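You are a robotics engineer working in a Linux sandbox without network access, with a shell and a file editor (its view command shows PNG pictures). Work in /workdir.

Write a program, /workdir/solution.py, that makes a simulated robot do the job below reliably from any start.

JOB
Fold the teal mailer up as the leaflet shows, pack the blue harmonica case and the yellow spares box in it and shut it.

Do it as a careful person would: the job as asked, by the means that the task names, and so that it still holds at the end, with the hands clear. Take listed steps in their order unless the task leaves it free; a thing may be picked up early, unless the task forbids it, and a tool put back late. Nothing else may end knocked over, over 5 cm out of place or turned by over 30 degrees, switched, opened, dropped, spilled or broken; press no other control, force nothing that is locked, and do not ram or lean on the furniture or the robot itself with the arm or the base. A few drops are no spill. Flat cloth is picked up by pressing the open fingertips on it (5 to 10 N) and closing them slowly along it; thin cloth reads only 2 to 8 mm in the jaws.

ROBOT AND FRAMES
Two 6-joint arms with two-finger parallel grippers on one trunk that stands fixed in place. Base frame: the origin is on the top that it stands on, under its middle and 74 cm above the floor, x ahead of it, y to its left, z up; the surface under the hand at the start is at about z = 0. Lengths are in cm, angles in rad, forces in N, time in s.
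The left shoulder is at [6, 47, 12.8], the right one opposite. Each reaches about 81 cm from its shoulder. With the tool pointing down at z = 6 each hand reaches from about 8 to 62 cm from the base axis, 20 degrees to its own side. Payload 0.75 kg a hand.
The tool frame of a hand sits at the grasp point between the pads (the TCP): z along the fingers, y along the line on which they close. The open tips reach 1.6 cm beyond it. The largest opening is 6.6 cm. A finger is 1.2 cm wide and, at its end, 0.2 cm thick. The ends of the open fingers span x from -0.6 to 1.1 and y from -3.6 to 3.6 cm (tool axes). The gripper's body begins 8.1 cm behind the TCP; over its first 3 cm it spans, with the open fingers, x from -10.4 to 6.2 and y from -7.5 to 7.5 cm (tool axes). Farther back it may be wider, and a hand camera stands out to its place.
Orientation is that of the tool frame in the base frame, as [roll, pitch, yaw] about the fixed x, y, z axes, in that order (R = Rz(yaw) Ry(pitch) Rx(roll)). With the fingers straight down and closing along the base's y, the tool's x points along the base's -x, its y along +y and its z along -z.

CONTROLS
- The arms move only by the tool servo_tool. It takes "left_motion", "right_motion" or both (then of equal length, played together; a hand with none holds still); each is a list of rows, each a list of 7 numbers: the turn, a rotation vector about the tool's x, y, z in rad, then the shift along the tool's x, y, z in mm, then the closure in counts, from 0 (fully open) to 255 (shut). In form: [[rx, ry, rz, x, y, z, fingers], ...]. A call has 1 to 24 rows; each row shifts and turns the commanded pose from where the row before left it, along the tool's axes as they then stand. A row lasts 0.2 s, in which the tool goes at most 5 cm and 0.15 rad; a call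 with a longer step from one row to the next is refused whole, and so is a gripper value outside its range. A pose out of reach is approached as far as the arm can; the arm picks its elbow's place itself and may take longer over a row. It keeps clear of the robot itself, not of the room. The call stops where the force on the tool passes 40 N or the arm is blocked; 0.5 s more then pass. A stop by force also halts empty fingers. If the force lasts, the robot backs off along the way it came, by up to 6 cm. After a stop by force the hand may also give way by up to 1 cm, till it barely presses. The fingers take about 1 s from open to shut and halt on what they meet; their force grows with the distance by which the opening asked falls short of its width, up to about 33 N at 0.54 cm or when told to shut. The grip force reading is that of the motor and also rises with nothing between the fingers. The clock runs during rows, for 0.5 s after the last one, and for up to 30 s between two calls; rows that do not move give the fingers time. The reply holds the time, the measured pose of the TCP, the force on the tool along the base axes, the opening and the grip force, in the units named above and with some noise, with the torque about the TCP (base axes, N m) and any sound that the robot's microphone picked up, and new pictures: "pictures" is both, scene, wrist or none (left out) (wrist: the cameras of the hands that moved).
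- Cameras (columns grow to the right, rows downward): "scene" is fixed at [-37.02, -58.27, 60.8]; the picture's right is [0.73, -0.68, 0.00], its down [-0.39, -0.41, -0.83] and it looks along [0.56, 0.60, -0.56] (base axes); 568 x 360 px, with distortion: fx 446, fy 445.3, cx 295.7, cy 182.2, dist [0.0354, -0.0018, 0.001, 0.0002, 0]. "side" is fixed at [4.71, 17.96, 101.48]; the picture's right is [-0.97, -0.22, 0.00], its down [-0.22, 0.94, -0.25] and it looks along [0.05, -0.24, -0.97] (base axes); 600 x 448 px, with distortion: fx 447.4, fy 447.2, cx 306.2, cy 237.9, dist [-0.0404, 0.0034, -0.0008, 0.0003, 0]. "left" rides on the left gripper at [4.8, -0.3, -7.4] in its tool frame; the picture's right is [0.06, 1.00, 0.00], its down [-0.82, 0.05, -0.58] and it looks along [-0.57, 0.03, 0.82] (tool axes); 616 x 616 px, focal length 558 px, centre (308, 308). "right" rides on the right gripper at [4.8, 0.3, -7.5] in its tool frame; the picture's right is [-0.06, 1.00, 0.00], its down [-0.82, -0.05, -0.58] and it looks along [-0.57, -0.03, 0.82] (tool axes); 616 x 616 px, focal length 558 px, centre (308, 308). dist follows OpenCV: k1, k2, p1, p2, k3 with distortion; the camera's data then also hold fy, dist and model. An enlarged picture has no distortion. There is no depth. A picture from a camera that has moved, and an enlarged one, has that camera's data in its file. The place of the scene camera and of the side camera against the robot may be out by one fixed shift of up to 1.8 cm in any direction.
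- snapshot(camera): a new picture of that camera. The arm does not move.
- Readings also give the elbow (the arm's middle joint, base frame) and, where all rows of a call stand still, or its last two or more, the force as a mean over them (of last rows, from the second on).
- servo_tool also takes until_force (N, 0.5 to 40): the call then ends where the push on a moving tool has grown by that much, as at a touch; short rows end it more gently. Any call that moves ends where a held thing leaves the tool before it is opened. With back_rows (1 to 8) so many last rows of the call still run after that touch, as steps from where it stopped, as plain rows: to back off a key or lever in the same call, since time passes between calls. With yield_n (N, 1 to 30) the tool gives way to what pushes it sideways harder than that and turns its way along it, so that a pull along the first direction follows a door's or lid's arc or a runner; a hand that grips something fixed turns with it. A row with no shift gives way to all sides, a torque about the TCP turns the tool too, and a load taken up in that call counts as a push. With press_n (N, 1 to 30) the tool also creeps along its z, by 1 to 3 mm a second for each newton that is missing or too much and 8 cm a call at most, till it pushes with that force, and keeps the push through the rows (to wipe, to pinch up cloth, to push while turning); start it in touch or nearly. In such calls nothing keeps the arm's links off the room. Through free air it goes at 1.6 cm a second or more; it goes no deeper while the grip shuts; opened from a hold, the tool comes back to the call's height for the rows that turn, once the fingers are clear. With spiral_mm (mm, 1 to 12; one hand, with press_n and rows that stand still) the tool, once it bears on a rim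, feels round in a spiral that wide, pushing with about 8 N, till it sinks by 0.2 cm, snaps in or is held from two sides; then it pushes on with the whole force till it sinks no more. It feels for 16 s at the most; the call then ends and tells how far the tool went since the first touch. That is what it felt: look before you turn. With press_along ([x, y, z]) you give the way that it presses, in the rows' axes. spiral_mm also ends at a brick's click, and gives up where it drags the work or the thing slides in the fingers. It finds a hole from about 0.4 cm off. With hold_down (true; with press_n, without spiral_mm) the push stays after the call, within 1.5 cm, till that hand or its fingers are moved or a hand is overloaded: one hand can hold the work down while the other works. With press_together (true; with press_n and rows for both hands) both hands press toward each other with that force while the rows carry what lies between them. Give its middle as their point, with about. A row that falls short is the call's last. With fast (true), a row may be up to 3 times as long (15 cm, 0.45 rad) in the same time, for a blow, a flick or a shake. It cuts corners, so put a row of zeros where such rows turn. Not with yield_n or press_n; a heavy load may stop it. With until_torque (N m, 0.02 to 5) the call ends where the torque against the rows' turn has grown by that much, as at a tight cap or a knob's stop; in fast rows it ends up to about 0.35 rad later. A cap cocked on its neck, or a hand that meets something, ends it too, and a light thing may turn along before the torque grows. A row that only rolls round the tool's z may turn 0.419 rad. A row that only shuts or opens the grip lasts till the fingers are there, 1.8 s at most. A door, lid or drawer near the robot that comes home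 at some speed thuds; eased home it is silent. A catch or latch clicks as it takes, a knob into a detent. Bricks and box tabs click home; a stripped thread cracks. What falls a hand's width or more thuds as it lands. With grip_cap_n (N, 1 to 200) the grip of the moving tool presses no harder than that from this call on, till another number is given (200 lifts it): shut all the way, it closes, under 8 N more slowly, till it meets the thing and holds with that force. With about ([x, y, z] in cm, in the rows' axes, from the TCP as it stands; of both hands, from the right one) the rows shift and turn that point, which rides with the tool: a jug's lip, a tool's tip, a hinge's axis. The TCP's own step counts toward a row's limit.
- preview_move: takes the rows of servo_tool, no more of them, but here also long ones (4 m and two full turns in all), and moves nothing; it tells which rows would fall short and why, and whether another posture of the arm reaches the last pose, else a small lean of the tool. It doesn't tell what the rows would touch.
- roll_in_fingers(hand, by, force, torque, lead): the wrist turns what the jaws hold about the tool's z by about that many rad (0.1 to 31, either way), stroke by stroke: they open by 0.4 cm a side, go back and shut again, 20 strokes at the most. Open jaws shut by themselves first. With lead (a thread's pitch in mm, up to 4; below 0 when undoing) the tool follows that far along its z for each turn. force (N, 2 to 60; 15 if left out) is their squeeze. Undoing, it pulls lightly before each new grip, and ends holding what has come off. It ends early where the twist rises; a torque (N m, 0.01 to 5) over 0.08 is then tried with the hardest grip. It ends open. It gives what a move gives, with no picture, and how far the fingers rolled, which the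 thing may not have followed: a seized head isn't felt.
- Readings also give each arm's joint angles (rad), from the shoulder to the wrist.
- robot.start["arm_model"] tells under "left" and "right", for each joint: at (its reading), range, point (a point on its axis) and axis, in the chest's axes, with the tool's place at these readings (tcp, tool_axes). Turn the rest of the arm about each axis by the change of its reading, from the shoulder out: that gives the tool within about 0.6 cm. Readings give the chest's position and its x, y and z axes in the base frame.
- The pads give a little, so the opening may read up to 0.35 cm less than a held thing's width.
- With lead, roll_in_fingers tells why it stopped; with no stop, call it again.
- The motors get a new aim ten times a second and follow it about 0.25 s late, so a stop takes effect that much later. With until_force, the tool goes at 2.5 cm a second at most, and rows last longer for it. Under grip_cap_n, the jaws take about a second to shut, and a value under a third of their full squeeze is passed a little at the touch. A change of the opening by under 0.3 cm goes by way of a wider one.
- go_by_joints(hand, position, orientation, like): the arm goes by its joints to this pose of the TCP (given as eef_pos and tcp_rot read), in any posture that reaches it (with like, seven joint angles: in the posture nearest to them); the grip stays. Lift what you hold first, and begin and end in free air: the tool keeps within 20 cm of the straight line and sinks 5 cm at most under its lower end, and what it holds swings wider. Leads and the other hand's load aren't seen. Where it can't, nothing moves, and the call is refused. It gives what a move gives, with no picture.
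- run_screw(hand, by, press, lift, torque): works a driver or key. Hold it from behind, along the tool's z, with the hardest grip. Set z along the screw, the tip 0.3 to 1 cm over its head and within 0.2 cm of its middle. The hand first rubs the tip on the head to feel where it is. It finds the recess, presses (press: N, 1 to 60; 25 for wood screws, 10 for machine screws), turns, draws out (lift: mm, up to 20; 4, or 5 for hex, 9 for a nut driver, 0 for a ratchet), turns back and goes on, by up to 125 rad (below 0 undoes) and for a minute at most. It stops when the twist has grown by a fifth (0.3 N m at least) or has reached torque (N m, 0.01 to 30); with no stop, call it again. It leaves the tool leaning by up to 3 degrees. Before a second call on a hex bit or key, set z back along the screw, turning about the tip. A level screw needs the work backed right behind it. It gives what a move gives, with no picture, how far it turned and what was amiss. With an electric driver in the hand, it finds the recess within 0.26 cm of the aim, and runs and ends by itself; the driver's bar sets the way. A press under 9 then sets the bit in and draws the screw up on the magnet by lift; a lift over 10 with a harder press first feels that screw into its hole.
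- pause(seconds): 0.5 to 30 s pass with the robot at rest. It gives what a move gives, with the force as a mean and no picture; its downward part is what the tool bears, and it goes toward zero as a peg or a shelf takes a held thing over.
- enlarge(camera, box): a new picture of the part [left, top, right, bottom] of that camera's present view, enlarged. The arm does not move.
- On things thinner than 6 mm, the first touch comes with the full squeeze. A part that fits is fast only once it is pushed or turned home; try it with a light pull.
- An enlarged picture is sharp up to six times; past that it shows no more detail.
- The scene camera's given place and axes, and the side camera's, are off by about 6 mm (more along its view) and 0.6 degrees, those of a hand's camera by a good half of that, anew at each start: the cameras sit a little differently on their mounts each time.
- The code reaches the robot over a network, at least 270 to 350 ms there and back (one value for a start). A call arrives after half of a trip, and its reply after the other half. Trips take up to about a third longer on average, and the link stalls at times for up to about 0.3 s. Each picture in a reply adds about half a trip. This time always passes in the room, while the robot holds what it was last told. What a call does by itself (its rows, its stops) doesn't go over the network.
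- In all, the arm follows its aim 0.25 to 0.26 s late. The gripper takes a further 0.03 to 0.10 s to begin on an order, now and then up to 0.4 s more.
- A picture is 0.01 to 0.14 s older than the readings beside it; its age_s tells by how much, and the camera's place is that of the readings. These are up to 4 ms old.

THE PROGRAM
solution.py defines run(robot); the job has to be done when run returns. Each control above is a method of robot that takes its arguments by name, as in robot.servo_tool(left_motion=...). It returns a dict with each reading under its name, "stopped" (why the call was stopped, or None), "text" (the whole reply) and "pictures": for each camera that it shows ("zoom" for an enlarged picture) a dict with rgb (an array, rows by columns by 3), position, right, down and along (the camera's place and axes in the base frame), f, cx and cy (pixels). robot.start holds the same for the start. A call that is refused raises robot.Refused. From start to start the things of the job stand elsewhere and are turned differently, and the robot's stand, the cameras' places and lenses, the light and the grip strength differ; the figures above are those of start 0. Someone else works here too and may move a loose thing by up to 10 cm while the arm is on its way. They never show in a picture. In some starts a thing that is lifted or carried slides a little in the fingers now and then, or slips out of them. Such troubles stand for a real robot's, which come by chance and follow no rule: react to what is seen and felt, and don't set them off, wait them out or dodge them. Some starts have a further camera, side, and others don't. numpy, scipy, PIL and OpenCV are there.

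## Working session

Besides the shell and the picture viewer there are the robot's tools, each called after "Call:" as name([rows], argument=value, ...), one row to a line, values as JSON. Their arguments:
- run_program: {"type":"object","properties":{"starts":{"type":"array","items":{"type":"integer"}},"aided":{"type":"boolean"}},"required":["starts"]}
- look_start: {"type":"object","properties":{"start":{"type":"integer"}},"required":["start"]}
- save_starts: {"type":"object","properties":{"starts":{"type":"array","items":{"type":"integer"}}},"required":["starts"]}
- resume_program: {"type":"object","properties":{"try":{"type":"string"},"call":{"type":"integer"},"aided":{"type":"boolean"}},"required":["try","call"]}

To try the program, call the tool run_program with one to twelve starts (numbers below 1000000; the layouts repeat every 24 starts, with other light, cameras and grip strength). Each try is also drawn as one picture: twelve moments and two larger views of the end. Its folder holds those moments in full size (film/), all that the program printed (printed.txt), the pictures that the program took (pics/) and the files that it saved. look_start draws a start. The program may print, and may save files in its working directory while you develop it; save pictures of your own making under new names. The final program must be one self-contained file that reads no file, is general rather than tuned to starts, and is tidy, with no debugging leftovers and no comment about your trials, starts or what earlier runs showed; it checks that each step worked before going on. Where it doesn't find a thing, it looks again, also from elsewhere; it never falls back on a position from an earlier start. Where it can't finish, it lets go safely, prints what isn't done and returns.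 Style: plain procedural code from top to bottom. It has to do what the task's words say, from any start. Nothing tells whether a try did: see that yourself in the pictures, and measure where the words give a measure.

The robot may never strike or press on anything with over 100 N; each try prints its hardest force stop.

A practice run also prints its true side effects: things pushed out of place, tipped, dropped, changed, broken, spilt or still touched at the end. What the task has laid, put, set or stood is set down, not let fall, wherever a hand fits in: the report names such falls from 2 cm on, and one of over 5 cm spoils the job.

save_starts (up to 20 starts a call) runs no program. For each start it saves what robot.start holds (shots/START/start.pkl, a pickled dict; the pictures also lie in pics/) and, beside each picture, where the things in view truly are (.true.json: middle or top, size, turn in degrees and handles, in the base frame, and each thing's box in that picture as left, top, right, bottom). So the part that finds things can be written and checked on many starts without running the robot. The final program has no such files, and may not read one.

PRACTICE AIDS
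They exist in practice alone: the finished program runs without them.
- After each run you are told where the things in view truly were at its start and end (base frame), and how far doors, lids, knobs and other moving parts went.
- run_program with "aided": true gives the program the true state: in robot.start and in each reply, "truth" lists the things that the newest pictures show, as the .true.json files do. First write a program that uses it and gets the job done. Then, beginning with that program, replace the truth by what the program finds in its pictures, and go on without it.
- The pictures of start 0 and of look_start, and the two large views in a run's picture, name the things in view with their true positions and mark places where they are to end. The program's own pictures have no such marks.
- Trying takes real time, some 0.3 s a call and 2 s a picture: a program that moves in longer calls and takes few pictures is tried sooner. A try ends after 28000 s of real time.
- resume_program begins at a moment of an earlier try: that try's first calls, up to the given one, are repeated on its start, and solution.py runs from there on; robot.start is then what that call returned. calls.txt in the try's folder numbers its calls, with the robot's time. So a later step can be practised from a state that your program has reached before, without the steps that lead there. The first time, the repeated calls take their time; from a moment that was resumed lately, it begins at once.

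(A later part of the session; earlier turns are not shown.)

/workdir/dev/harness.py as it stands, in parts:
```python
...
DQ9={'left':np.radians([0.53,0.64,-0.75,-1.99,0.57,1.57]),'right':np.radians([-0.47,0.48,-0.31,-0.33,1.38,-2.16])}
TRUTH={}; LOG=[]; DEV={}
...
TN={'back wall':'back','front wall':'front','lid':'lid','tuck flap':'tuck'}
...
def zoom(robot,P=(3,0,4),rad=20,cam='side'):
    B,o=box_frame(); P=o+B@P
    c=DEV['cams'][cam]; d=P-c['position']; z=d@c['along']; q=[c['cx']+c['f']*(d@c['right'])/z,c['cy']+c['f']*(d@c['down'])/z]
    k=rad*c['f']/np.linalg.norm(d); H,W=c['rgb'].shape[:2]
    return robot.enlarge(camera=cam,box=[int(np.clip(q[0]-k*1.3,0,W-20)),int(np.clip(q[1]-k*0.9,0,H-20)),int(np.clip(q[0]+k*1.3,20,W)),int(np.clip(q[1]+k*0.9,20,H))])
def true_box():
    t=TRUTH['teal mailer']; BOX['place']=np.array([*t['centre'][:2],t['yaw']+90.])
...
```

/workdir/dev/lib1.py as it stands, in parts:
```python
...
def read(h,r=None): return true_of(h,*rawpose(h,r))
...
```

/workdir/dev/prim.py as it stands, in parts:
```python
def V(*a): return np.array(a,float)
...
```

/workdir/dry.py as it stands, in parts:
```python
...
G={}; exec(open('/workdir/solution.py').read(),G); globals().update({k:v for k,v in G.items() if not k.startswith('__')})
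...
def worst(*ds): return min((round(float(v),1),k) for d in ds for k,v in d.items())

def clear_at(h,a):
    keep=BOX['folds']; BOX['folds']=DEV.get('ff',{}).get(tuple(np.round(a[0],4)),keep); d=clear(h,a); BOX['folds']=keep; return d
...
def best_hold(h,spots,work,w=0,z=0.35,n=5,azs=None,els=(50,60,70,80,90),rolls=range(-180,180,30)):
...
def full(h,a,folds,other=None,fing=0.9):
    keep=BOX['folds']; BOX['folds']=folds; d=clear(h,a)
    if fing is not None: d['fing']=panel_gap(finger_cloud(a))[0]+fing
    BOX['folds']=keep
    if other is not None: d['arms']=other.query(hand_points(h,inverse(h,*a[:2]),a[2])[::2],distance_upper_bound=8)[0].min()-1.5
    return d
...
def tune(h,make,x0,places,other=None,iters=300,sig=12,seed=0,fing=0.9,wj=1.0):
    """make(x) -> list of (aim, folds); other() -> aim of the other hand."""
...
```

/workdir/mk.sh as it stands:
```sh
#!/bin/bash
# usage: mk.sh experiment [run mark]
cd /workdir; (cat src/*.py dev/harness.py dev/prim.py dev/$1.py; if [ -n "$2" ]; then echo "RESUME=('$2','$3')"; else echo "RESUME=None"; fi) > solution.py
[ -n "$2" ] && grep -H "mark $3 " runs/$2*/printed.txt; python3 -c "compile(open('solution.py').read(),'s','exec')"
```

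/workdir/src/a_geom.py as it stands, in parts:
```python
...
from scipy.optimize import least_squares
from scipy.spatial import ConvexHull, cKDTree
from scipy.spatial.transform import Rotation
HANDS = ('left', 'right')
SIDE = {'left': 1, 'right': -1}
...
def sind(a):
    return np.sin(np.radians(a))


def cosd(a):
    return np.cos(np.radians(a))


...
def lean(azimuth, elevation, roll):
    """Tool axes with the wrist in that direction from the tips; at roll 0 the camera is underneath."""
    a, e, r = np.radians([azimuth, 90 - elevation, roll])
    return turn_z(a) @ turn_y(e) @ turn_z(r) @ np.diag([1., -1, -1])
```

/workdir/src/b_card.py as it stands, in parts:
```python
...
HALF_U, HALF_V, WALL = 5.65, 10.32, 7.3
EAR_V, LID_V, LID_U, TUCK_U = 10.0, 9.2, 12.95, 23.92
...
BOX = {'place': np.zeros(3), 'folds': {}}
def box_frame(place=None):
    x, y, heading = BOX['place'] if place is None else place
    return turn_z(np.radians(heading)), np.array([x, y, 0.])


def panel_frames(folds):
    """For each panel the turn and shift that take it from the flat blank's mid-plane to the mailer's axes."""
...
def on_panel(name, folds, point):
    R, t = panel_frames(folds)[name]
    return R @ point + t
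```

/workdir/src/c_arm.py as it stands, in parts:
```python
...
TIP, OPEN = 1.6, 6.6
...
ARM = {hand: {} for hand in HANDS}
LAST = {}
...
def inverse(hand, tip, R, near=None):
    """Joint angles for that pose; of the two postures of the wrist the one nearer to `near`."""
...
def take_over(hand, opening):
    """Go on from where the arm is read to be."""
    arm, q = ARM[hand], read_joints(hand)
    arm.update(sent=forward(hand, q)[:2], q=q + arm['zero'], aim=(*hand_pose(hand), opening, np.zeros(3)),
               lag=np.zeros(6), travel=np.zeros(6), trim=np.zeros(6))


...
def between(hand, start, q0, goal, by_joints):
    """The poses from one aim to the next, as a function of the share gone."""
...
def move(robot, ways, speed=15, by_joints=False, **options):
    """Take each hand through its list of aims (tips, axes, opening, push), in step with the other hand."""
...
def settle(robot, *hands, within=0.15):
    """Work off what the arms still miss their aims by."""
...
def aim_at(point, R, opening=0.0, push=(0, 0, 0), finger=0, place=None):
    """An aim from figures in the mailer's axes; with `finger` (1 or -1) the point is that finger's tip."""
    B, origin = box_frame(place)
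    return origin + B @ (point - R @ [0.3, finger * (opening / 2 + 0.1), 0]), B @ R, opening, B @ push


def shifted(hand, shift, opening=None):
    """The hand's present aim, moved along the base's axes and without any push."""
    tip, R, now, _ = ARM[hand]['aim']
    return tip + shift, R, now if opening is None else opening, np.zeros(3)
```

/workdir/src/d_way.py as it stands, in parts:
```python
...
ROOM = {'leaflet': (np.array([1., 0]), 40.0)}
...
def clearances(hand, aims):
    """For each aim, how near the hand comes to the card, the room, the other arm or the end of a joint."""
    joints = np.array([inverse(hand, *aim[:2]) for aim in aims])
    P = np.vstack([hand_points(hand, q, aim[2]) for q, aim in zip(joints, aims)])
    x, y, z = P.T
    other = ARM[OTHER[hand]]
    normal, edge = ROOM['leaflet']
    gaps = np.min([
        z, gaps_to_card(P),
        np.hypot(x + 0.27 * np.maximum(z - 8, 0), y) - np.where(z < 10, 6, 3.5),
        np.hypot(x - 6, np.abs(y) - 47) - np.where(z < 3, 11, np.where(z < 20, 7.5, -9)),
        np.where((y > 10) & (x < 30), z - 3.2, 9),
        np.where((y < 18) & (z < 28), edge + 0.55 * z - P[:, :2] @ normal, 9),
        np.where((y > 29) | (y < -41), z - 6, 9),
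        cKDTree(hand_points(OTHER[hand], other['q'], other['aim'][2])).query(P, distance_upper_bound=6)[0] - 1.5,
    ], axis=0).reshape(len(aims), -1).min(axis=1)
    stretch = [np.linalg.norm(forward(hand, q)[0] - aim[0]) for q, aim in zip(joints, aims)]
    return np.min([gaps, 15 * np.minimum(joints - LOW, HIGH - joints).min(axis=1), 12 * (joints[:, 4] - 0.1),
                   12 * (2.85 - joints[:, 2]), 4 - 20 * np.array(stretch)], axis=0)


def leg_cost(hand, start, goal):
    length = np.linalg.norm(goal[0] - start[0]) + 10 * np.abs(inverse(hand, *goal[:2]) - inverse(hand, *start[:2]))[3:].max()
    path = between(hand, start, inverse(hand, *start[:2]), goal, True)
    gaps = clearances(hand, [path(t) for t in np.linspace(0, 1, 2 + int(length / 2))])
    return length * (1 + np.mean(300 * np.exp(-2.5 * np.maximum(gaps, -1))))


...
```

```bash
cd /workdir && python3 - <<'E'
s=open('src/d_way.py').read()
i=s.index('def leg_cost')
s=s[:i]+'''def toll(gaps):
    return 1 + 1000 * np.exp(-3 * np.maximum(gaps, -0.5))


def free_way(hand, goal):
    """The cheapest way over a net of poses round both ends; nearness to anything makes a stretch dear."""
    start = (*ARM[hand]['aim'][:3], np.zeros(3))
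    B, s = box_frame()[0], SIDE[hand]
    turning = between(hand, start, inverse(hand, *start[:2]), goal, True)
    near = [B @ d for d in ((0, 0, 4), (0, 5 * s, 2), (-4, 0, 3))]
    far = [B @ d for d in ((0, 0, 10), (0, 9 * s, 6), (-6, 0, 11), (-5, 7 * s, 11), (0, 15 * s, 9), (5, 9 * s, 12),
                           (-3, 3 * s, 19))]
    poses = []
    for end in (start, goal):
        poses += [(end[0] + d, *end[1:]) for d in near + [-7 * end[1][:, 2]]]
        poses += [(end[0] + d, turning(t)[1], *end[2:]) for d in far for t in (0, 0.5, 1)]
    poses = [start, goal] + [pose for pose, gap in zip(poses, clearances(hand, poses)) if gap > 0.6]
    joints, tips = np.array([inverse(hand, *pose[:2]) for pose in poses]), np.array([pose[0] for pose in poses])
    lengths = 1 + np.linalg.norm(tips[:, None] - tips, axis=2) + 10 * np.abs(joints[:, None] - joints)[..., 3:].max(axis=2)
    costs, known = lengths.copy(), set()
    while True:
        after, route = dijkstra(costs, indices=1, return_predecessors=True)[1], [0]
        while route[-1] != 1:
            route.append(after[route[-1]])
        fresh = [leg for leg in zip(route, route[1:]) if leg not in known]
        if not fresh:
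            return [poses[k] for k in route[1:]]
        a, b = fresh[-(len(known) % 2)]
        path = between(hand, poses[a], joints[a], poses[b], True)
        shares = np.linspace(0, 1, 2 + int(lengths[a, b] / 1.6), endpoint=False)
        costs[a, b] = costs[b, a] = lengths[a, b] * toll(clearances(hand, [path(t + shares[1] / 2) for t in shares])).mean()
        known.add((a, b))


def travel(robot, hand, goal):
    return move(robot, {hand: free_way(hand, goal)}, speed=20, by_joints=True)
'''
open('src/d_way.py','w').write(s)
s=open('src/a_geom.py').read()
s=s.replace("from scipy.spatial import Conv","from scipy.sparse.csgraph import dijkstra\nfrom scipy.spatial import Conv")
open('src/a_geom.py','w').write(s)
E
./mk.sh e11; cat > /tmp/s.py <<'E'
from dry import *
import time
e=[e for e in pickle.load(open(glob.glob('/workdir/runs/029*/log.pkl')[0],'rb')) if e.get('mark')=='carry'][-1]
for k,v in e['state'].items(): G[k].update(v)
print(BOX)
ARM['left']['aim']=a=aim_at(V(2.5,9.8,0.35),lean(92,38,0),OPEN); ARM['left']['q']=inverse('left',*a[:2])
for goal in (aim_at(V(-10.3,7,4.2),lean(180,70,-90),OPEN),aim_at(V(-9,-5,1.5),lean(-90,80,0),OPEN)):
  t=time.time(); W=free_way('right',goal); print(time.time()-t)
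  p=ARM['right']['aim']
  for w in W:
    path=between('right',p,inverse('right',*p[:2]),w,True); print(w[0],np.degrees(inverse('right',*w[:2])).round(),clearances('right',[path(t) for t in np.linspace(0,1,12)])); p=w
E
python3 - < /tmp/s.py
```

```text
{'place': array([ 23.9, -17.4,  -3. ]), 'folds': {'back': 87.5, 'left back ear': -16.6, 'lid': 0.8, 'left front ear': 0.1, 'left wing': 0.3, 'left outer': 0.1, 'left top': -0.0, 'left inner': -0.0, 'right back ear': -14.9, 'right wing': 0.2, 'right top': 1.5, 'right inner': 0.1, 'right front ear': 0.4, 'right outer': -0.1}}
0.9313535690307617
[ 24.07 -34.73  10.53] [   2.  -12.  134.   33.   81. -132.] [-2.43 -1.55 -0.67  0.21  1.11  2.01  2.47  2.45  2.42  2.74  2.73  2.81]
[ 18.08 -34.41  11.53] [   4.  -25.  143.   33.   84. -128.] [2.81 3.25 3.73 3.7  3.66 3.59 3.38 3.25 3.21 2.86 2.39 1.92]
[ 18.08 -34.41  11.53] [  40.  -21.  132.    5.   84. -158.] [1.92 2.4  2.95 3.13 3.35 3.75 3.32 2.93 3.05 3.3  3.66 3.89]
[ 13.96 -10.17   4.2 ] [  89.   12.  111.  -23.   60. -166.] [3.89 4.   4.   4.   4.   4.   4.   4.   4.   4.   3.31 2.47]
1.0628302097320557
[ 24.07 -34.73  10.53] [   2.  -12.  134.   33.   81. -132.] [-2.43 -1.55 -0.67  0.21  1.11  2.01  2.47  2.45  2.42  2.74  2.73  2.81]
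[ 18.08 -34.41  11.53] [ 37. -39. 143.   8.  70. -53.] [2.81 3.02 3.37 3.63 3.56 3.5  3.61 3.91 4.   4.   4.   3.79]
[ 14.67 -21.63   5.55] [ 69. -15. 138.   4.  47. -21.] [3.23 3.59 4.   4.   4.   4.   4.   4.   4.   4.   4.   4.  ]
[ 14.67 -21.63   1.55] [ 69.  -9. 142.   5.  37. -22.] [4.   4.   4.   4.   3.8  3.43 3.07 2.71 2.34 1.98 1.62 1.25]
```

```bash
cd /workdir && cat > /tmp/s.py <<'E'
import json,glob,numpy as np,cv2
img=np.full((900,1400,3),255,np.uint8)
P=lambda x,y:(int(700-y*10),int(750-x*10))
seen={}
for n in range(24):
    T={t['name']:t for f in glob.glob(f'shots/{n}/pics/*.true.json') for t in json.load(open(f))['things']}
    for k,t in T.items():
        if k.startswith('teal') : continue
        if 'size' in t and 'centre' in t:
            a=np.radians(t.get('yaw',0)); R=np.array([[np.cos(a),-np.sin(a)],[np.sin(a),np.cos(a)]]); C=[t['centre'][:2]+R@(np.array(t['size'][:2])*s/2) for s in np.array([(1,1),(1,-1),(-1,-1),(-1,1)])]; top=t.get('foot_top_z',[0,0])[1]
        elif 'corners' in t: C=[c[:2] for c in t['corners']]; top=t['top_z']
        else: seen.setdefault(k+'?',[]).append(0); continue
        seen.setdefault(k,[]).append(top)
        rs=np.random.RandomState(sum(map(ord,k))); col=tuple(int(x) for x in rs.randint(0,220,3))
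        cv2.polylines(img,[np.array([P(*c) for c in C])],True,col,1)
        if len(seen[k])==1: cv2.putText(img,k,P(*t['centre'][:2]),0,0.7,col,2)
for x in range(-10,70,10): cv2.line(img,P(x,70),P(x,-70),(200,200,200)); cv2.putText(img,str(x),P(x,69),0,0.6,(0,0,0))
for y in range(-60,70,10): cv2.line(img,P(-10,y),P(70,y),(200,200,200)); cv2.putText(img,str(y),P(-12,y),0,0.6,(0,0,0))
cv2.imwrite('v/a.png',cv2.resize(img,None,fx=.7,fy=.7,interpolation=cv2.INTER_AREA))
print({k:(len(v),max(v)) for k,v in seen.items()})
E
python3 - < /tmp/s.py
```

```text
{'blue harmonica case': (24, 3.2), 'yellow spares box': (24, 2.2), 'mailer leaflet': (21, 26.5), 'goods tray': (7, 1.2), 'red patch lead': (21, 0.6), 'red plug': (14, 1.2), 'trackball ball': (3, 5.9), 'blue patch lead': (3, 0.6), 'blue plug': (3, 1.2), 'small white dish': (3, 2.0), 'red t-shirt': (2, 14.8), 'green t-shirt': (2, 14.5), 'white tub': (1, 8.5)}
```

View /workdir/v/a.png

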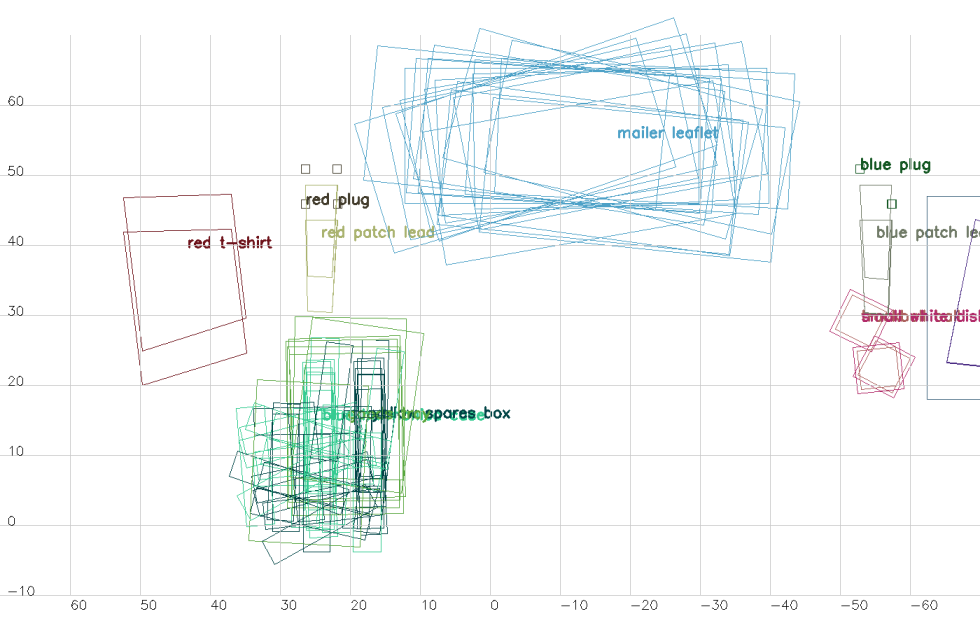

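```bash
cd /workdir && python3 - <<'E'
s=open('src/d_way.py').read()
s=s.replace("""        np.where((y > 10) & (x < 30), z - 3.2, 9),
        np.where((y < 18) & (z < 28), edge + 0.55 * z - P[:, :2] @ normal, 9),
        np.where((y > 29) | (y < -41), z - 6, 9),
""","""        np.max([y - 19, z - 27, edge + 0.55 * z - P[:, :2] @ normal], axis=0),
        *[np.maximum(low - P, P - high).max(axis=1) for low, high in KEEP_OUT],
""")
s=s.replace("""40.0)}
""","""40.0)}
KEEP_OUT = np.array([[(-8, 14, -9), (28, 38, 3.2)],       # where the tray with the goods may stand
                     [(17, 32, -9), (52, 58, 15)],        # the bench's left end
                     [(17, -90, -9), (52, -49, 6)]])      # the bench's right end
""",1)
open('src/d_way.py','w').write(s)
E
cat > dev/prim.py <<'E'
def V(*a): return np.array(a,float)
def see(robot,*a):
    zoom(robot,*a)
    if not DEV.get('dry'):
        true_box()
        for k,n in TN.items():
            if 'teal mailer '+k in [t['name'] for t in LOG[-1]['r']['truth']]: BOX['folds'][n]=TRUTH['teal mailer '+k]['now']
def F(**k):
    f=dict(BOX['folds']); f.update({a.replace('_',' '):b for a,b in k.items()}); return f
def at(aim,folds):
    if DEV.get('dry'): DEV.setdefault('ff',{})[tuple(np.round(aim[0],4))]=folds
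    return aim
def hold(robot,h,uv,R,force=9,w=OPEN):
    travel(robot,h,aim_at(V(*uv,1.5),R,w)); settle(robot,h,within=0.4)
    move(robot,{h:[aim_at(V(*uv,0.35),R,w),aim_at(V(*uv,0.35),R,w,V(0,0,-force))]},speed=3)
END={'back':1,'front':-1}
def flap_aim(h,u,v0,roll):
    s=SIDE[h]
    def A(a,r,el,w,dz=0,F=0,shut=False):
        R=lean(s*90,el,roll); tip,R,_,push=aim_at(V(u,s*(v0+r*cosd(a)),0.05+r*sind(a)+dz),R,w,V(0,0,-F),-np.sign(R[2,1]))
        return tip,R,0 if shut else w,push
    return A
def pry(robot,h,A,r,cap=6):
    travel(robot,h,A(0,r+0.7,70,OPEN,3)); move(robot,{h:[A(0,r+0.7,70,OPEN,1)]}); settle(robot,h,within=0.25)
    move(robot,{h:[A(0,r+0.7,70,OPEN,0,3),A(0,r-0.3,70,OPEN,0,2)]},speed=3)
    move(robot,{h:[A(0,r-0.2,70,5.4,0,2,True)]*2},speed=1,grip_cap_n=cap)
    if LAST[h+'_width']>4 or DEV.get('dry'):
        move(robot,{h:[A(0,r-0.5,70,5.5,0,1,True)]+[A(a,r-0.5,70,5.5,0,0,True) for a in (0,1,2,4,6,9,12)]+[A(a,r-0.4,70,5.5,0,0,True) for a in range(15,46,3)]+[A(45,r-0.4,70,5.5,0,0,True)]*6},speed=3)
        move(robot,{h:[A(45,r+0.5,70,OPEN)]*2},speed=5,grip_cap_n=200)
    else:
        print('PRY missed'); move(robot,{h:[A(0,r+1,70,OPEN,0.5)]*3},speed=3,grip_cap_n=200)
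def shovel(robot,h,A,r):
    move(robot,{h:[A(0,r+1.1,45,OPEN,3),A(0,r+1.1,45,OPEN,0.45)]},by_joints=True); settle(robot,h,within=0.25); zoom(robot)
    move(robot,{h:[A(0,r-1.1,45,OPEN,0.45)]+[A(a,r-1.1,45,OPEN) for a in (20,35,48)]+[A(48,r-2.4,50,3.5)]},speed=4)
E
cat > dev/e12.py <<'E'
def setup(robot):
    true_box()
    for h in HANDS: ARM[h]['zero']=DQ9[h]; take_over(h,OPEN)
    Rh=lean(-90,80,0)
    travel(robot,'left',aim_at(V(9,17,8),lean(90,65,90),OPEN))
    hold(robot,'right',(0,0),Rh)
    BOX['place']=V(9,-16,0)
    move(robot,{'right':[aim_at(V(0,0,0.35),Rh,OPEN,V(0,0,-11))]},speed=5)
    hold(robot,'right',(9.5,-5),Rh); see(robot)
ROLL={'back':90,'front':-90}
def ear(wall,bw,e,phi,w=0,f=0,out=0):
    d=END[wall]; n=f'left {wall} ear'; folds=F(**{wall:bw,n:e}); R=panel_frames(folds)[n][0]@lean(90-d*phi,0,ROLL[wall])
    return at(aim_at(on_panel(n,folds,V(9*d,12.8,-0.25*abs(f)))-out*R[:,2],R,w,finger=f),folds)
def pinch_ear(robot,wall,phi):
    A=flap_aim('left',9*END[wall],10,ROLL[wall]); E=lambda *a:ear(wall,*a); f=-np.sign(lean(90,45,ROLL[wall])[2,1])
    pry(robot,'left',A,5.2); shovel(robot,'left',A,5.2)
    move(robot,{'left':[E(0,55,phi,w,f) for w in (3.5,2.5,1.5,0.6)]+[E(0,55,phi)]*3},speed=3)
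def back_up(robot):
    pinch_ear(robot,'back',40)
    travel(robot,'right',aim_at(V(12,-19,7),lean(-60,60,0)))
    move(robot,{'left':[ear('back',b,55-b/6.5,40) for b in range(5,66,5)]},speed=4); BOX['folds']['back']=65
def carry(robot):
    ROOM['leaflet']=(V(1,0),44.); wall='back'; E=lambda b:np.interp(b,[65,90,110,130,150],[0,-15,-32,-45,-50])
    BOX['place']=place=V(27.3,-18,8); BOX['folds'].update({'back':65,'left back ear':45})
    move(robot,{'left':[ear('back',65,45,40)]+[ear('back',65,e,40) for e in range(40,-1,-5)],'right':[shifted('right',V(0,-2,6))]},speed=8)
    move(robot,{'left':[ear(wall,x,E(x),40) for x in range(68,161,4)]},speed=5); BOX['folds'].update({wall:143,'left back ear':-40}); BOX['place']=place+V(-2.8,0.6,-11); see(robot)
    P=lambda a,up=0:at(aim_at(on_panel(wall,{wall:a},V(HALF_U+5.8,-4,-0.25))+V(0,0,up),lean(-60,65,-30)),F(**{wall:a}))
    travel(robot,'right',P(141,2)); move(robot,{'right':[P(157)]},speed=3); zoom(robot); robot.pause(seconds=2)
    move(robot,{'right':[P(143,3)]},speed=6); hold(robot,'right',(1,-17.3),lean(-55,52,0),11,0)
    BOX['place']=place+V(-1,0.2,-4)
    move(robot,{'left':[ear(wall,x,E(x),40) for x in range(152,127,-4)]},speed=5,grip_cap_n=10); zoom(robot)
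    move(robot,{'left':[ear(wall,x,E(x),40) for x in range(124,107,-4)]},speed=5,grip_cap_n=4); zoom(robot)
    move(robot,{'left':[ear(wall,x,E(x),40,w) for x,w in ((106,0.6),(102,1),(98,1.5),(94,2),(90,3),(90,4))]+[ear(wall,90,-15,40,4,out=5)]},speed=5,grip_cap_n=200)
    BOX['folds'].update({wall:86,'left back ear':-10}); BOX['place']=place+V(-3,0.6,-11); see(robot)
PHI=10
def front_lift(robot):
    hold(robot,'right',(-9,-3),lean(-90,80,0),11); see(robot)
    pinch_ear(robot,'front',PHI); zoom(robot)
    travel(robot,'right',aim_at(V(-13,-7,9),lean(-110,70,90)))
    move(robot,{'left':[ear('front',b,55,PHI) for b in range(5,56,5)]+[ear('front',55,55,PHI)]*6},speed=4); zoom(robot)
    move(robot,{'left':[ear('front',b,e,PHI) for b,e in ((48,52),(40,49),(33,45))]+[ear('front',33,45,PHI,2.5)]*3+[ear('front',33,45,PHI,2.5,out=5)]},speed=5)
    BOX['folds'].update({'front':28,'left front ear':28}); see(robot)
def front_up(robot):
    def P(a,h=6.2,force=0):
        R=lean(240,65,120)
        return at(aim_at(on_panel('front',{'front':a},V(-HALF_U-h,7,-0.3)),R,0,force*V(sind(a),0,cosd(a))),F(front=max(a,28)))
    hold(robot,'left',(0,16.6),lean(90,48,0),11); see(robot)
    travel(robot,'right',P(30,8.5))
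    move(robot,{'right':[P(8,8.1)]},speed=6); settle(robot,'right',within=0.3)
    move(robot,{'right':[P(a) for a in range(10,151,5)]+[P(150,force=12)]},speed=6); robot.pause(seconds=6); zoom(robot)
    move(robot,{'right':[P(a) for a in range(150,64,-10)]},speed=8); BOX['folds'].update({'front':87,'left front ear':0}); see(robot)
def hold_front(robot,h):
    s=SIDE[h]; A=lambda z,w,du=0:aim_at(V(-HALF_U+du,s*5.5,z),lean(s*90,70,180),w)
    travel(robot,h,A(9.5,3.5,-0.6)); move(robot,{h:[A(5,3.5,-0.4),A(4.8,3.5)]},speed=6); settle(robot,h,within=0.2)
    move(robot,{h:[A(4.8,w) for w in (2.5,1.5,0.6,0,0)]+[A(4.6,0)]}); BOX['folds']['front']=90; see(robot)
SWEEP={'left back':[[70, 45, -40], [90, 40, -15], [95, 45, 0], [95, 50, 20], [120, 50, 10], [140, 50, -10]],
       'left front':[[135, 65, 30], [130, 55, 35], [145, 50, 10], [130, 50, 35], [120, 50, 45], [120, 60, 55]]}
def sweep_aim(side,wall,e,l=3.9,up=0):
    d=END[wall]; n=f'{side} {wall} ear'; f=dict(BOX['folds']); f[n]=e
    R=lean(*[np.interp(e,[-30,5,40,75,110,150],c) for c in zip(*SWEEP[f'{side} {wall}'])])
    return at(aim_at(on_panel(n,f,V(d*(HALF_U+np.interp(e,[-30,35,95],[2,2,3.5])),SIDE[side]*(EAR_V+l),-0.5))+V(0,0,up),R),f if e>0 else F())
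def sweep(robot,side,wall):
    S=lambda *a,**k:sweep_aim(side,wall,*a,**k)
    travel(robot,side,S(-35))
    move(robot,{side:[S(e) for e in range(-10,71,10)]},speed=6); zoom(robot)
    move(robot,{side:[S(e) for e in range(80,151,10)]},speed=6); robot.pause(seconds=3); zoom(robot)
    move(robot,{side:[S(e) for e in range(140,59,-20)]},speed=8); BOX['folds'][f'{side} {wall} ear']=80; see(robot)
def left_ears(robot):
    travel(robot,'left',sweep_aim('left','back',-30,l=7,up=2))
    hold_front(robot,'right')
    sweep(robot,'left','back'); sweep(robot,'left','front')
def raise_side(robot):
    h='left'; s=1; A=flap_aim(h,-3,18.3,-s*90)
    pry(robot,h,A,7.4); BOX['folds'][h+' inner']=21; shovel(robot,h,A,7.2)
    def W(o,i,w=0,f=0,out=0):
        fo=F(**{h+' outer':o,h+' top':i/2,h+' inner':i/2}); R=lean(s*90,o+i,-s*90)
        return at(aim_at(on_panel(h+' inner',fo,V(-3,s*23.1,-0.25*f))-out*R[:,2],R,w,finger=-f*np.sign(R[2,1])),fo)
    move(robot,{h:[W(0,50,w,1) for w in (3.5,2.5,1.5,0.6)]+[W(0,50)]*3},speed=3); zoom(robot)
    move(robot,{h:[W(o,50-0.45*o) for o in range(5,91,5)]+[W(90,10)]*8},speed=6); zoom(robot)
    move(robot,{h:[W(80,14),W(70,18),W(60,22)]+[W(60,22,2.5)]*3+[W(60,22,2.5,out=4)]},speed=6); BOX['folds'].update({h+' outer':52,h+' top':20,h+' inner':0}); see(robot)
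def nudge(robot):
    def N(wall,a):
        h,v,R={'back':(11.5,10.5,lean(60,40,-50)),'front':(6.3,7,lean(165,63,40))}[wall]
        return at(aim_at(on_panel(wall,{wall:a},V(END[wall]*(HALF_U+h),v,-0.45)),R),F(**{wall:max(a,75)}))
    for wall in ['back']:
        travel(robot,'left',N(wall,58)); move(robot,{'left':[N(wall,a) for a in (75,92)]},speed=4); zoom(robot); move(robot,{'left':[N(wall,70)]},speed=6); BOX['folds'][wall]=86
    see(robot)
def roll(robot):
    h='left'; s=1
    def A(v,z,el,w=OPEN):
        R=lean(s*90,el,-s*90); return aim_at(V(-1.5,s*v,z),R,w,finger=np.sign(R[:,1]@V(0,s,0)))
    travel(robot,h,A(21,7,45)); BOX['folds'].update({h+' outer':90,h+' top':90,h+' inner':90})
    move(robot,{h:[A(16,4.5,45),A(13,5.3,45),A(10.6,5.6,45)]},speed=5); zoom(robot)
    move(robot,{h:[A(10.6,5.6,60),A(10.6,5.2,72),A(10.6,4.3,78)]},speed=3); zoom(robot)
    move(robot,{h:[A(10.6,3.5,80,6)]+[A(10.6,3.3,94-2.4*w,w) for w in (5.5,5,4.5,4,3.5,3,2.5)]},speed=2); zoom(robot)
    move(robot,{h:[A(10.6,3.3,90,w) for w in (2,1.5,1)]},speed=2); zoom(robot)
    move(robot,{h:[shifted(h,V(0,0,0),0)]*2}); zoom(robot)
    move(robot,{h:[shifted(h,V(0,0,0),4)]*2}); see(robot); zoom(robot,cam='scene')
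STEPS=[setup,back_up,carry,front_lift,front_up,left_ears,raise_side,nudge,roll]
E
./mk.sh e12; python3 dry.py 9 | sed -n '/mark carry/,$p' | cut -c1-200
```

```text
=== mark carry at call 36
t=84 pry/travel:406  arms 2.26 rail@17/17
t=85 pinch_ear/pry:497  arms 1.94 rail@1/1
t=87 pinch_ear/pry:498  arms 1.41 rail@4/4; l mast 2.91 block@4/4
t=89 pinch_ear/pry:499  l mast 2.91 block@1/5; arms 1.56 rail@1/5
t=95 pinch_ear/pry:501  l mast 2.90 block@1/25; arms 0.70 rail@19/25
t=97 pinch_ear/pry:502  arms 0.65 rail@1/2
t=103 pinch_ear/shovel:506  arms 1.58 finger@1/62; l limit 0.04 q6@62/62; l goods -0.25 block@50/62; l q5 0.24 @62/62
t=115 pinch_ear/shovel:507  l limit -0.07 q6@2/12; l q5 0.24 @3/12; l -jump -6.23 @3/12
t=118 front_lift/pinch_ear:524  l -jump -0.46 @1/8; l mast -1.71 block@4/8; arms 2.70 rail@2/8
t=125 front_lift:547  l mast 2.04 block@1/17
=== mark front_lift at call 58
=== mark front_up at call 69
t=152 left_ears/travel:406  l leaflet 1.37 cam@13/13
t=171 left_ears/sweep:572  l card 0.44 block-left wing@14/14
t=174 left_ears/sweep:573  l card 0.58 block-left wing@1/8
t=177 left_ears/sweep:574  l card 0.58 block-left wing@7/9
t=187 left_ears/sweep:573  l card 0.78 block-left wing@7/8
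t=189 left_ears/sweep:574  l card 0.78 block-left wing@1/7
=== mark left_ears at call 91
t=215 raise_side/shovel:506  l goods 0.91 rail@57/57
t=227 raise_side/shovel:507  l goods 0.91 rail@1/13; l limit -0.09 q6@10/13; l -jump -6.23 @10/13
t=229 raise_side:585  l limit -0.01 q6@5/7
t=235 raise_side:586  l -jump -0.44 @16/26; l -reach -3.59 @19/26
t=240 raise_side:587  l -reach -1.80 @1/13; l -jump -0.46 @3/13
=== mark raise_side at call 111
t=242 nudge/travel:406  l leaflet 0.89 cam@9/9
=== mark nudge at call 116
=== mark roll at call 130
```

```bash
cd /workdir && cat > /tmp/s.py <<'E'
from dry import *
BOX['folds']={'back':86,'left back ear':-12}
for place in [(24,-17.4,-3),(26,-17.5,-12),(28,-17.5,-3),(29,-17,-8)]:
  BOX['place']=V(*place)
  for roll in (90,-90):
    G['ROLL']['front']=roll
    A=flap_aim('left',-9,10,roll); print(place,roll)
    aims=[A(0,5,70,OPEN),A(45,5,70,OPEN),A(0,6.3,48,OPEN,.45),A(48,3,50,3.5),ear('front',0,55,0),ear('front',55,55,0)]
    print('   ',' | '.join(' '.join(str(int(x)) for x in np.degrees(inverse('left',*a[:2]))[3:])+' %.1f%s'%worst(clear_at('left',a)) for a in aims))
    A=flap_aim('left',-3,18.3,roll)
    aims=[A(0,7,70,OPEN),A(45,7,70,OPEN),A(0,8.3,48,OPEN,.45),A(48,5,50,3.5)]
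    print('   ',' | '.join(' '.join(str(int(x)) for x in np.degrees(inverse('left',*a[:2]))[3:])+' %.1f%s'%worst(clear_at('left',a)) for a in aims))
for place in [(24,-3,0),(27,-3,0),(27,-5,10)]:
  BOX['place']=V(*place)
  for roll in (90,-90):
    A=flap_aim('right',-3,18.3,roll); print(place,roll)
    aims=[A(0,7,70,OPEN),A(45,7,70,OPEN),A(0,8.3,48,OPEN,.45),A(48,5,50,3.5)]
    print('   ',' | '.join(' '.join(str(int(x)) for x in np.degrees(inverse('right',*a[:2])))+' %.1f%s'%worst(clear_at('right',a)) for a in aims))
E
python3 - < /tmp/s.py
```

```text
(24, -17.4, -3) 90
    8 41 68 3.5card | 6 48 70 3.7card | 62 14 12 1.6q5 | 39 18 37 2.2q5 | 27 22 49 2.8q5 | 67 72 38 -1.1table
    16 36 49 3.8card | 12 45 55 3.8card | 77 24 -15 1.4goods | 56 24 10 3.3q5
(24, -17.4, -3) -90
    7 41 -110 1.1mast | 6 48 -108 1.9mast | 63 14 -166 1.5lim | 39 17 -141 1.5mast | 27 21 -129 1.4mast | 67 72 -141 0.2card
    15 35 -129 4.0card | 12 45 -124 4.0card | 78 23 164 1.4goods | 56 23 -169 1.0lim
(26, -17.5, -12) 90
    14 45 49 3.5card | 12 51 53 3.7card | 62 27 0 3.0goods | 49 28 15 3.6card | 39 30 24 3.6card | 60 86 42 -1.1table
    20 44 30 3.8card | 17 52 37 3.8card | 63 38 -15 1.4goods | 53 38 0 3.8card
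(26, -17.5, -12) -90
    14 44 -129 4.0card | 12 51 -126 4.0card | 63 27 179 -0.8lim | 50 28 -164 1.9lim | 39 30 -154 3.5lim | 60 86 -137 0.2card
    20 43 -148 4.0card | 17 51 -142 4.0card | 64 37 164 1.4goods | 53 37 -179 -0.8lim
(28, -17.5, -3) 90
    10 43 63 3.5card | 8 50 65 3.7card | 61 19 10 2.3q5 | 42 21 31 2.8q5 | 31 25 41 3.4q5 | 64 77 41 -1.1table
    17 39 44 3.8card | 14 48 49 3.8card | 71 28 -12 1.4goods | 54 28 8 3.8card
(28, -17.5, -3) -90
    9 43 -116 4.0card | 8 50 -113 4.0card | 61 18 -169 1.0lim | 42 21 -148 2.7q5 | 31 24 -137 3.3q5 | 64 76 -138 0.2card
    17 38 -135 4.0card | 13 47 -129 4.0card | 71 27 166 1.4goods | 54 28 -171 0.6lim
(29, -17, -8) 90
    13 45 52 3.5card | 11 51 55 3.7card | 62 26 2 3.0goods | 48 27 18 3.6card | 37 29 28 3.6card | 61 84 42 -2.7leaf
    19 43 33 3.8card | 16 51 39 3.8card | 64 36 -14 1.4goods | 53 36 2 3.8card
(29, -17, -8) -90
    13 44 -126 4.0card | 11 51 -123 4.0card | 62 25 -177 -0.5lim | 48 27 -161 2.4lim | 38 29 -151 3.9card | 61 84 -137 0.2card
    19 42 -145 4.0card | 16 51 -139 4.0card | 65 35 165 1.4goods | 53 35 -177 -0.5lim
(24, -3, 0) 90
    44 -11 147 27 31 -157 2.2elbow | 48 -16 140 19 42 -144 3.5elbow | 20 -14 159 69 42 143 0.1base | 33 -16 153 63 36 163 1.2elbow
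(24, -3, 0) -90
    43 -10 147 27 32 21 2.3elbow | 47 -15 139 20 42 34 3.6elbow | 19 -13 158 68 42 -36 0.4elbow | 32 -15 152 63 37 -17 1.4elbow
(27, -3, 0) 90
    39 -7 143 28 33 -163 2.1lim | 43 -12 136 21 43 -150 4.0card | 17 -8 153 67 43 142 1.2elbow | 29 -11 148 62 39 160 2.1elbow
(27, -3, 0) -90
    38 -6 142 28 34 15 3.1elbow | 42 -11 135 21 43 28 4.0card | 16 -7 152 67 44 -37 1.3elbow | 28 -10 147 61 39 -20 2.2elbow
(27, -5, 10) 90
    28 -1 137 29 41 176 -0.3lim | 32 -7 131 24 50 -172 0.5lim | 8 0 141 55 54 137 3.3elbow | 18 -3 139 53 51 150 3.6elbow
(27, -5, 10) -90
    28 0 136 29 41 -3 4.0card | 32 -6 130 24 50 7 4.0card | 8 1 140 54 54 -41 3.5elbow | 18 -2 138 53 52 -29 3.8elbow
```

```bash
cd /workdir && python3 - <<'E'
s=open('dev/e12.py').read()
s=s.replace("'front':-90}","'front':90}").replace("V(27.3,-18,8)","V(29.3,-18,0)").replace("PHI=10","PHI=25")
s=s.replace("A=flap_aim(h,-3,18.3,-s*90)","A=flap_aim(h,-3,18.3,s*90)").replace("R=lean(s*90,o+i,-s*90)","R=lean(s*90,o+i,s*90)")
s=s.replace("[W(o,50-0.45*o) for o in range(5,91,5)]+[W(90,10)]*8","[W(o,50-0.5*o) for o in range(5,71,5)]+[W(70,15)]*5")
s=s.replace("[W(80,14),W(70,18),W(60,22)]+[W(60,22,2.5)]*3+[W(60,22,2.5,out=4)]","[W(60,18),W(50,20),W(45,22)]+[W(45,22,2.5)]*3+[W(45,22,2.5,out=4)]").replace("h+' outer':52","h+' outer':38")
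i=s.index("def roll(robot)")
s=s[:i]+'''def roll_aim(h,o,b,l=4,off=0.2):
    s=SIDE[h]; fo=F(**{h+' outer':o,h+' top':b/2,h+' inner':b/2}); p=on_panel(h+' inner',fo,V(-1.5,s*(18.3+l),-off))
    el=np.interp(b,[60,90,135,180],[52,58,72,90]); R=lean(s*90,el,-s*90); w=5.4 if b<=90 else (10.55-s*p[1])/sind(el)-0.2
    return at(aim_at(p,R,w,finger=-np.sign(R[1,1]*s)),fo)
def roll(robot):
    h='left'; A=lambda *a,**k:roll_aim(h,*a,**k)
    travel(robot,h,A(30,20,off=1))
    move(robot,{h:[A(o,20) for o in range(40,91,10)]},speed=5); zoom(robot)
    move(robot,{h:[A(90,b) for b in range(30,91,10)]},speed=4); zoom(robot)
    move(robot,{h:[A(90,b) for b in (108,120,130,138,146)]},speed=2); zoom(robot)
    move(robot,{h:[A(90,b) for b in (153,160,167,174,180)]},speed=2); zoom(robot)
    move(robot,{h:[shifted(h,V(0,0,0),0)]*2}); zoom(robot)
    move(robot,{h:[shifted(h,V(0,0,0),4)]*2}); see(robot); zoom(robot,cam='scene')
STEPS=[setup,back_up,carry,front_lift,front_up,left_ears,raise_side,nudge,roll]
'''
open('dev/e12.py','w').write(s)
s=open('dev/prim.py').read()
s=s.replace("45,OPEN","48,OPEN")
open('dev/prim.py','w').write(s)
E
./mk.sh e12; python3 dry.py 9 | sed -n '/mark back_up/,$p' | cut -c1-200; cat > /tmp/s.py <<'E'
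from dry import *
BOX['folds']={'back':86,'left back ear':-12}; BOX['place']=V(26.3,-17.4,-11)
A=flap_aim('left',-9,10,90)
best_hold('right',[(-9,-5),(-9,-7)],[A(0,5,70,OPEN),A(45,5,70,OPEN),ear('front',0,55,25)],w=OPEN)
E
python3 - < /tmp/s.py
```

```text
=== mark back_up at call 20
t=50 carry:532  l leaflet -2.82 rail@22/22
t=56 carry:533  l leaflet -2.71 rail@1/24
t=74 carry:540  l leaflet -1.01 rail@5/11
=== mark carry at call 36
t=79 hold/travel:406  r base 2.99 rail@5/19
t=86 pry/travel:406  l leaflet 0.34 rail@1/20; arms 2.26 rail@20/20
t=87 pinch_ear/pry:497  arms 1.94 rail@1/1
t=88 pinch_ear/pry:498  arms 1.41 rail@4/4
t=90 pinch_ear/pry:499  arms 1.56 rail@1/5
t=96 pinch_ear/pry:501  arms 0.70 rail@19/25
t=98 pinch_ear/pry:502  arms 0.65 rail@1/2
t=100 pinch_ear/shovel:506  arms 1.93 finger@1/6
t=104 pinch_ear/shovel:507  arms 2.68 finger@9/12
t=107 front_lift/pinch_ear:524  l q5 0.22 @3/10; l -jump -0.67 @3/10; arms 2.68 rail@4/10
t=114 front_lift:547  l q5 0.24 @1/17; l -jump -0.48 @1/17
=== mark front_lift at call 56
t=128 front_up:556  r mast 2.76 block@3/3
=== mark front_up at call 67
t=142 left_ears/travel:406  l leaflet -3.42 cam@15/15
t=160 sweep/travel:406  l leaflet -2.66 cam@10/10
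t=164 left_ears/sweep:572  l leaflet -2.19 cam@1/14; l card 0.44 block-left wing@14/14
t=166 left_ears/sweep:573  l card 0.58 block-left wing@1/8
t=169 left_ears/sweep:574  l card 0.58 block-left wing@7/9
t=179 left_ears/sweep:573  l card 0.78 block-left wing@7/8
t=181 left_ears/sweep:574  l card 0.78 block-left wing@1/7
=== mark left_ears at call 89
=== mark raise_side at call 105
t=218 nudge/travel:406  l leaflet -1.44 cam@36/36; l limit 0.04 q2@36/36; l -jump -0.52 @35/36; l -reach -3.06 @36/36
t=224 nudge:593  l limit 0.04 q2@1/10; l -reach -2.61 @1/10; l leaflet -0.97 cam@1/10
t=226 nudge:593  l limit 0.06 q2@4/4; l -reach -1.54 @4/4; l leaflet 0.29 cam@4/4
=== mark nudge at call 111
t=231 roll/travel:406  l -jump -0.44 @1/18; l leaflet 0.57 cam@1/18; l limit -0.06 q6@18/18
t=235 roll:602  l limit -0.02 q6@1/18
t=240 roll:604  l card 0.35 rail-left inner@1/9
=== mark roll at call 125
((3.9, 'fing'), (-9, -5), -140, 80, 90)
((3.9, 'fing'), (-9, -5), -160, 80, 120)
((3.9, 'fing'), (-9, -5), -160, 80, -60)
((3.9, 'fing'), (-9, -5), -180, 80, -120)
((3.9, 'elbow'), (-9, -5), -60, 80, 60)
```

```bash
cd /workdir && cat > /tmp/s.py <<'E'
from dry import *
BOX['folds']={'back':86,'left back ear':-12}
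def make(x):
    out=[]
    for b in (0,12,25,40,55):
        e=np.interp(b,[0,55],x[1:3]); out.append((ear('front',b,e,x[0]),F(front=b,left_front_ear=e)))
    return out
tune('left',make,[20,65,45],[(24,-17.4,-3),(23,-17,0),(25,-17.4,-8)],iters=120,fing=None,sig=8)
tune('left',make,[20,65,45],[(24,-17.4,-10),(23,-17,-6),(25,-17.4,-15)],iters=120,fing=None,sig=8)
E
python3 - < /tmp/s.py
```

```text
5.3 [16, 77, 48]
   (24, -17.4, -3) 3.9card 3.9card 0.7card 2.7card 1.6card
   (23, -17, 0) 3.2mast 3.9card 0.7card 2.7card 1.6card
   (25, -17.4, -8) 3.9card 3.9card 0.7card 2.7card 1.6card
   q [ 82  30  84 -16  50  84] [69 29 87 25 48 56] [56 35 88 60 59 41]
2.4 [17, 63, 45]
   (24, -17.4, -10) 3.2mast 3.9card 2.8card 3.8card 1.9card
   (23, -17, -6) 1.0mast 3.6q5 2.8card 3.8card 1.9card
   (25, -17.4, -15) 3.2q5 3.9card 2.8card 3.8card 1.9card
   q [ 76  23 102  -7  24  71] [64 26 94 38 41 37] [54 37 84 59 64 38]
```

```bash
cd /workdir && python3 - <<'E'
s=open('dev/e12.py').read()
s=s.replace("V(29.3,-18,0)","V(27.3,-18,6)").replace("PHI=25","PHI=16")
s=s.replace("def pinch_ear(robot,wall,phi):","def pinch_ear(robot,wall,phi,e=55):").replace("[E(0,55,phi,w,f) for w in (3.5,2.5,1.5,0.6)]+[E(0,55,phi)]*3","[E(0,e,0,3.5,f)]+[E(0,e,phi,w,f) for w in (3.5,2.5,1.5,0.6)]+[E(0,e,phi)]*3")
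s=s.replace("pinch_ear(robot,'front',PHI)","pinch_ear(robot,'front',PHI,68)").replace("(-9,-3),lean(-90,80,0),11","(-9,-5),lean(-90,80,0),11")
s=s.replace("[ear('front',b,55,PHI) for b in range(5,56,5)]+[ear('front',55,55,PHI)]*6","[ear('front',b,np.interp(b,[0,20,55],[68,55,46]),PHI) for b in range(5,56,5)]+[ear('front',55,46,PHI)]*6")
s=s.replace("((48,52),(40,49),(33,45))","((48,45),(40,45),(33,45))")
s=s.replace("""    travel(robot,'left',sweep_aim('left','back',-30,l=7,up=2))
    hold_front(robot,'right')
""","""    hold_front(robot,'right'); travel(robot,'left',aim_at(V(2,22,8),lean(75,55,0)))
    BOX['place']=V(23,-18,0); move(robot,{'right':[aim_at(V(-HALF_U,-5.5,4.6),lean(-90,70,180))]},speed=5); settle(robot,'right'); see(robot)
""")
s=s.replace("el=np.interp(b,[60,90,135,180],[52,58,72,90])","el=np.interp(o+b,[50,110,150,180,225,270],[64,52,52,58,72,90])")
open('dev/e12.py','w').write(s)
E
./mk.sh e12; python3 dry.py 9 | sed -n '/mark back_up/,$p' | cut -c1-200; ./mk.sh e12 016 back_up
```

```text
=== mark back_up at call 20
t=50 carry:532  l leaflet 1.44 rail@20/20
=== mark carry at call 36
t=79 hold/travel:406  r base 2.19 rail@13/20
t=95 pinch_ear/pry:501  arms 2.34 rail@19/25
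t=97 pinch_ear/pry:502  arms 2.56 rail@1/2
t=106 front_lift/pinch_ear:524  arms 1.37 rail@6/12
=== mark front_lift at call 56
=== mark front_up at call 67
t=158 left_ears:577  r -elbow -2.56 @2/2
t=165 left_ears/sweep:572  l card 0.44 block-left wing@14/14
t=167 left_ears/sweep:573  l card 0.58 block-left wing@1/8; l -jump -0.42 @3/8
t=170 left_ears/sweep:574  l card 0.58 block-left wing@7/9; l -jump -0.42 @6/9
t=174 sweep/travel:406  l mast 1.87 cam@19/19
t=177 left_ears/sweep:572  l mast 2.18 cam@1/10
t=180 left_ears/sweep:573  l card 0.78 block-left wing@7/8
t=182 left_ears/sweep:574  l card 0.78 block-left wing@1/7
=== mark left_ears at call 91
=== mark raise_side at call 107
=== mark nudge at call 113
t=239 roll:604  l card 0.35 rail-left inner@1/9
=== mark roll at call 127
runs/016_start9/printed.txt:=== mark back_up at call 28
```

Call:
resume_program(try="016_start9", call=28, aided=true)

```text
start 9: the program ran to its end; ended at 302 s after 118 calls; force stops 1, the hardest at 42 N; side effects: none; picture: runs/030_start9/film.png
truly, at the start (base frame, cm): teal mailer middle [12.3, -14.1, 0.2], turned -93.0 degrees; blue harmonica case middle [12.8, 26.3, 1.8], turned -109.0 degrees; teal mailer inside top [12.7, -14.2, 0.3], turned -93.0 degrees; yellow spares box middle [6.0, 28.7, 1.3], turned -109.0 degrees; teal mailer left lid wing middle [31.2, -3.1, 0.2], turned to 0.0 degrees (shut 90.0, open 0.0); teal mailer lid middle [30.7, -15.0, 0.2], turned to -0.0 degrees (shut 90.0, open 0.0); teal mailer tuck flap middle [39.5, -15.5, 0.2], turned to -0.0 degrees (shut 90.0, open 0.0); teal mailer left back ear middle [22.0, -2.1, 0.2], turned to 0.0 degrees (shut 90.0, open 0.0); mailer leaflet middle [55.9, -16.1, 13.3], turned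 -106.0 degrees; teal mailer back wall middle [21.6, -14.6, 0.2], turned to -0.0 degrees (shut 90.0, open 0.0); teal mailer right lid wing middle [30.1, -26.9, 0.2], turned to 0.0 degrees (shut 90.0, open 0.0); teal mailer left outer wall middle [13.0, -0.2, 0.2], turned to -0.0 degrees (shut 90.0, open 0.0); teal mailer right back ear middle [20.8, -27.1, 0.2], turned to 0.0 degrees (shut 90.0, open 0.0); teal mailer left wall top middle [13.2, 3.8, 0.2], turned to 0.0 degrees (shut 90.0, open 0.0); teal mailer left inner wall middle [13.4, 7.7, 0.2], turned to 0.0 degrees (shut 90.0, open 0.0); red patch lead middle [41.2, 24.2, 0.3]
truly, at the end (base frame, cm): teal mailer middle [18.8, -26.9, 0.2], turned -81.0 degrees; blue harmonica case middle [12.8, 26.3, 1.8], turned -109.0 degrees; yellow spares box middle [6.0, 28.7, 1.3], turned -109.0 degrees; teal mailer left outer wall middle [16.7, -13.0, 0.2], turned to -0.0 degrees (shut 90.0, open 0.0); teal mailer left wall top middle [16.1, -9.1, 0.2], turned to 0.1 degrees (shut 90.0, open 0.0); teal mailer left inner wall middle [15.5, -5.2, 0.2], turned to -0.1 degrees (shut 90.0, open 0.0); teal mailer back wall middle [24.7, -25.9, 3.8], turned to 84.2 degrees (shut 90.0, open 0.0); teal mailer left front ear middle [7.8, -15.9, 0.3], turned to 3.6 degrees (shut 90.0, open 0.0); teal mailer left back ear middle [23.2, -13.5, 3.6], turned to -8.9 degrees (shut 90.0, open 0.0); teal mailer front wall middle [9.6, -28.3, 0.2], turned to 0.0 degrees (shut 90.0, open 0.0); teal mailer lid middle [25.7, -25.8, 12.9], turned to -0.2 degrees (shut 90.0, open 0.0); teal mailer left lid wing middle [23.8, -14.0, 12.8], turned to 1.5 degrees (shut 90.0, open 0.0); teal mailer right back ear middle [27.2, -38.1, 3.6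], turned to -14.2 degrees (shut 90.0, open 0.0); teal mailer right outer wall middle [20.9, -40.7, 0.2], turned to -0.0 degrees (shut 90.0, open 0.0); teal mailer right lid wing middle [27.5, -37.6, 12.8], turned to 0.2 degrees (shut 90.0, open 0.0); teal mailer tuck flap middle [26.6, -25.7, 21.6], turned to -0.0 degrees (shut 90.0, open 0.0)
truly, parts that move: teal mailer left lid wing turns from 90 (shut) to 0 (open) degrees: 0 at the start, 0 to 1.6 on the way, 1.5 at the end; teal mailer lid turns from 90 (shut) to 0 (open) degrees: -0 at the start, -0.3 to -0 on the way, -0.2 at the end; teal mailer tuck flap turns from 90 (shut) to 0 (open) degrees: -0 at the start, -0 to -0 on the way, -0 at the end; teal mailer left back ear turns from 90 (shut) to 0 (open) degrees: 0 at the start, -44.9 to 44 on the way, -8.9 at the end; teal mailer back wall turns from 90 (shut) to 0 (open) degrees: -0 at the start, -0 to 149.1 on the way, 84.2 at the end; teal mailer right lid wing turns from 90 (shut) to 0 (open) degrees: 0 at the start, 0 to 0.2 on the way, 0.2 at the end; teal mailer left outer wall turns from 90 (shut) to 0 (open) degrees: -0 at the start, -0.1 to 0.5 on the way, -0 at the end; teal mailer right back ear turns from 90 (shut) to 0 (open) degrees: 0 at the start, -30.8 to 0.1 on the way, -14.2 at the end
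```

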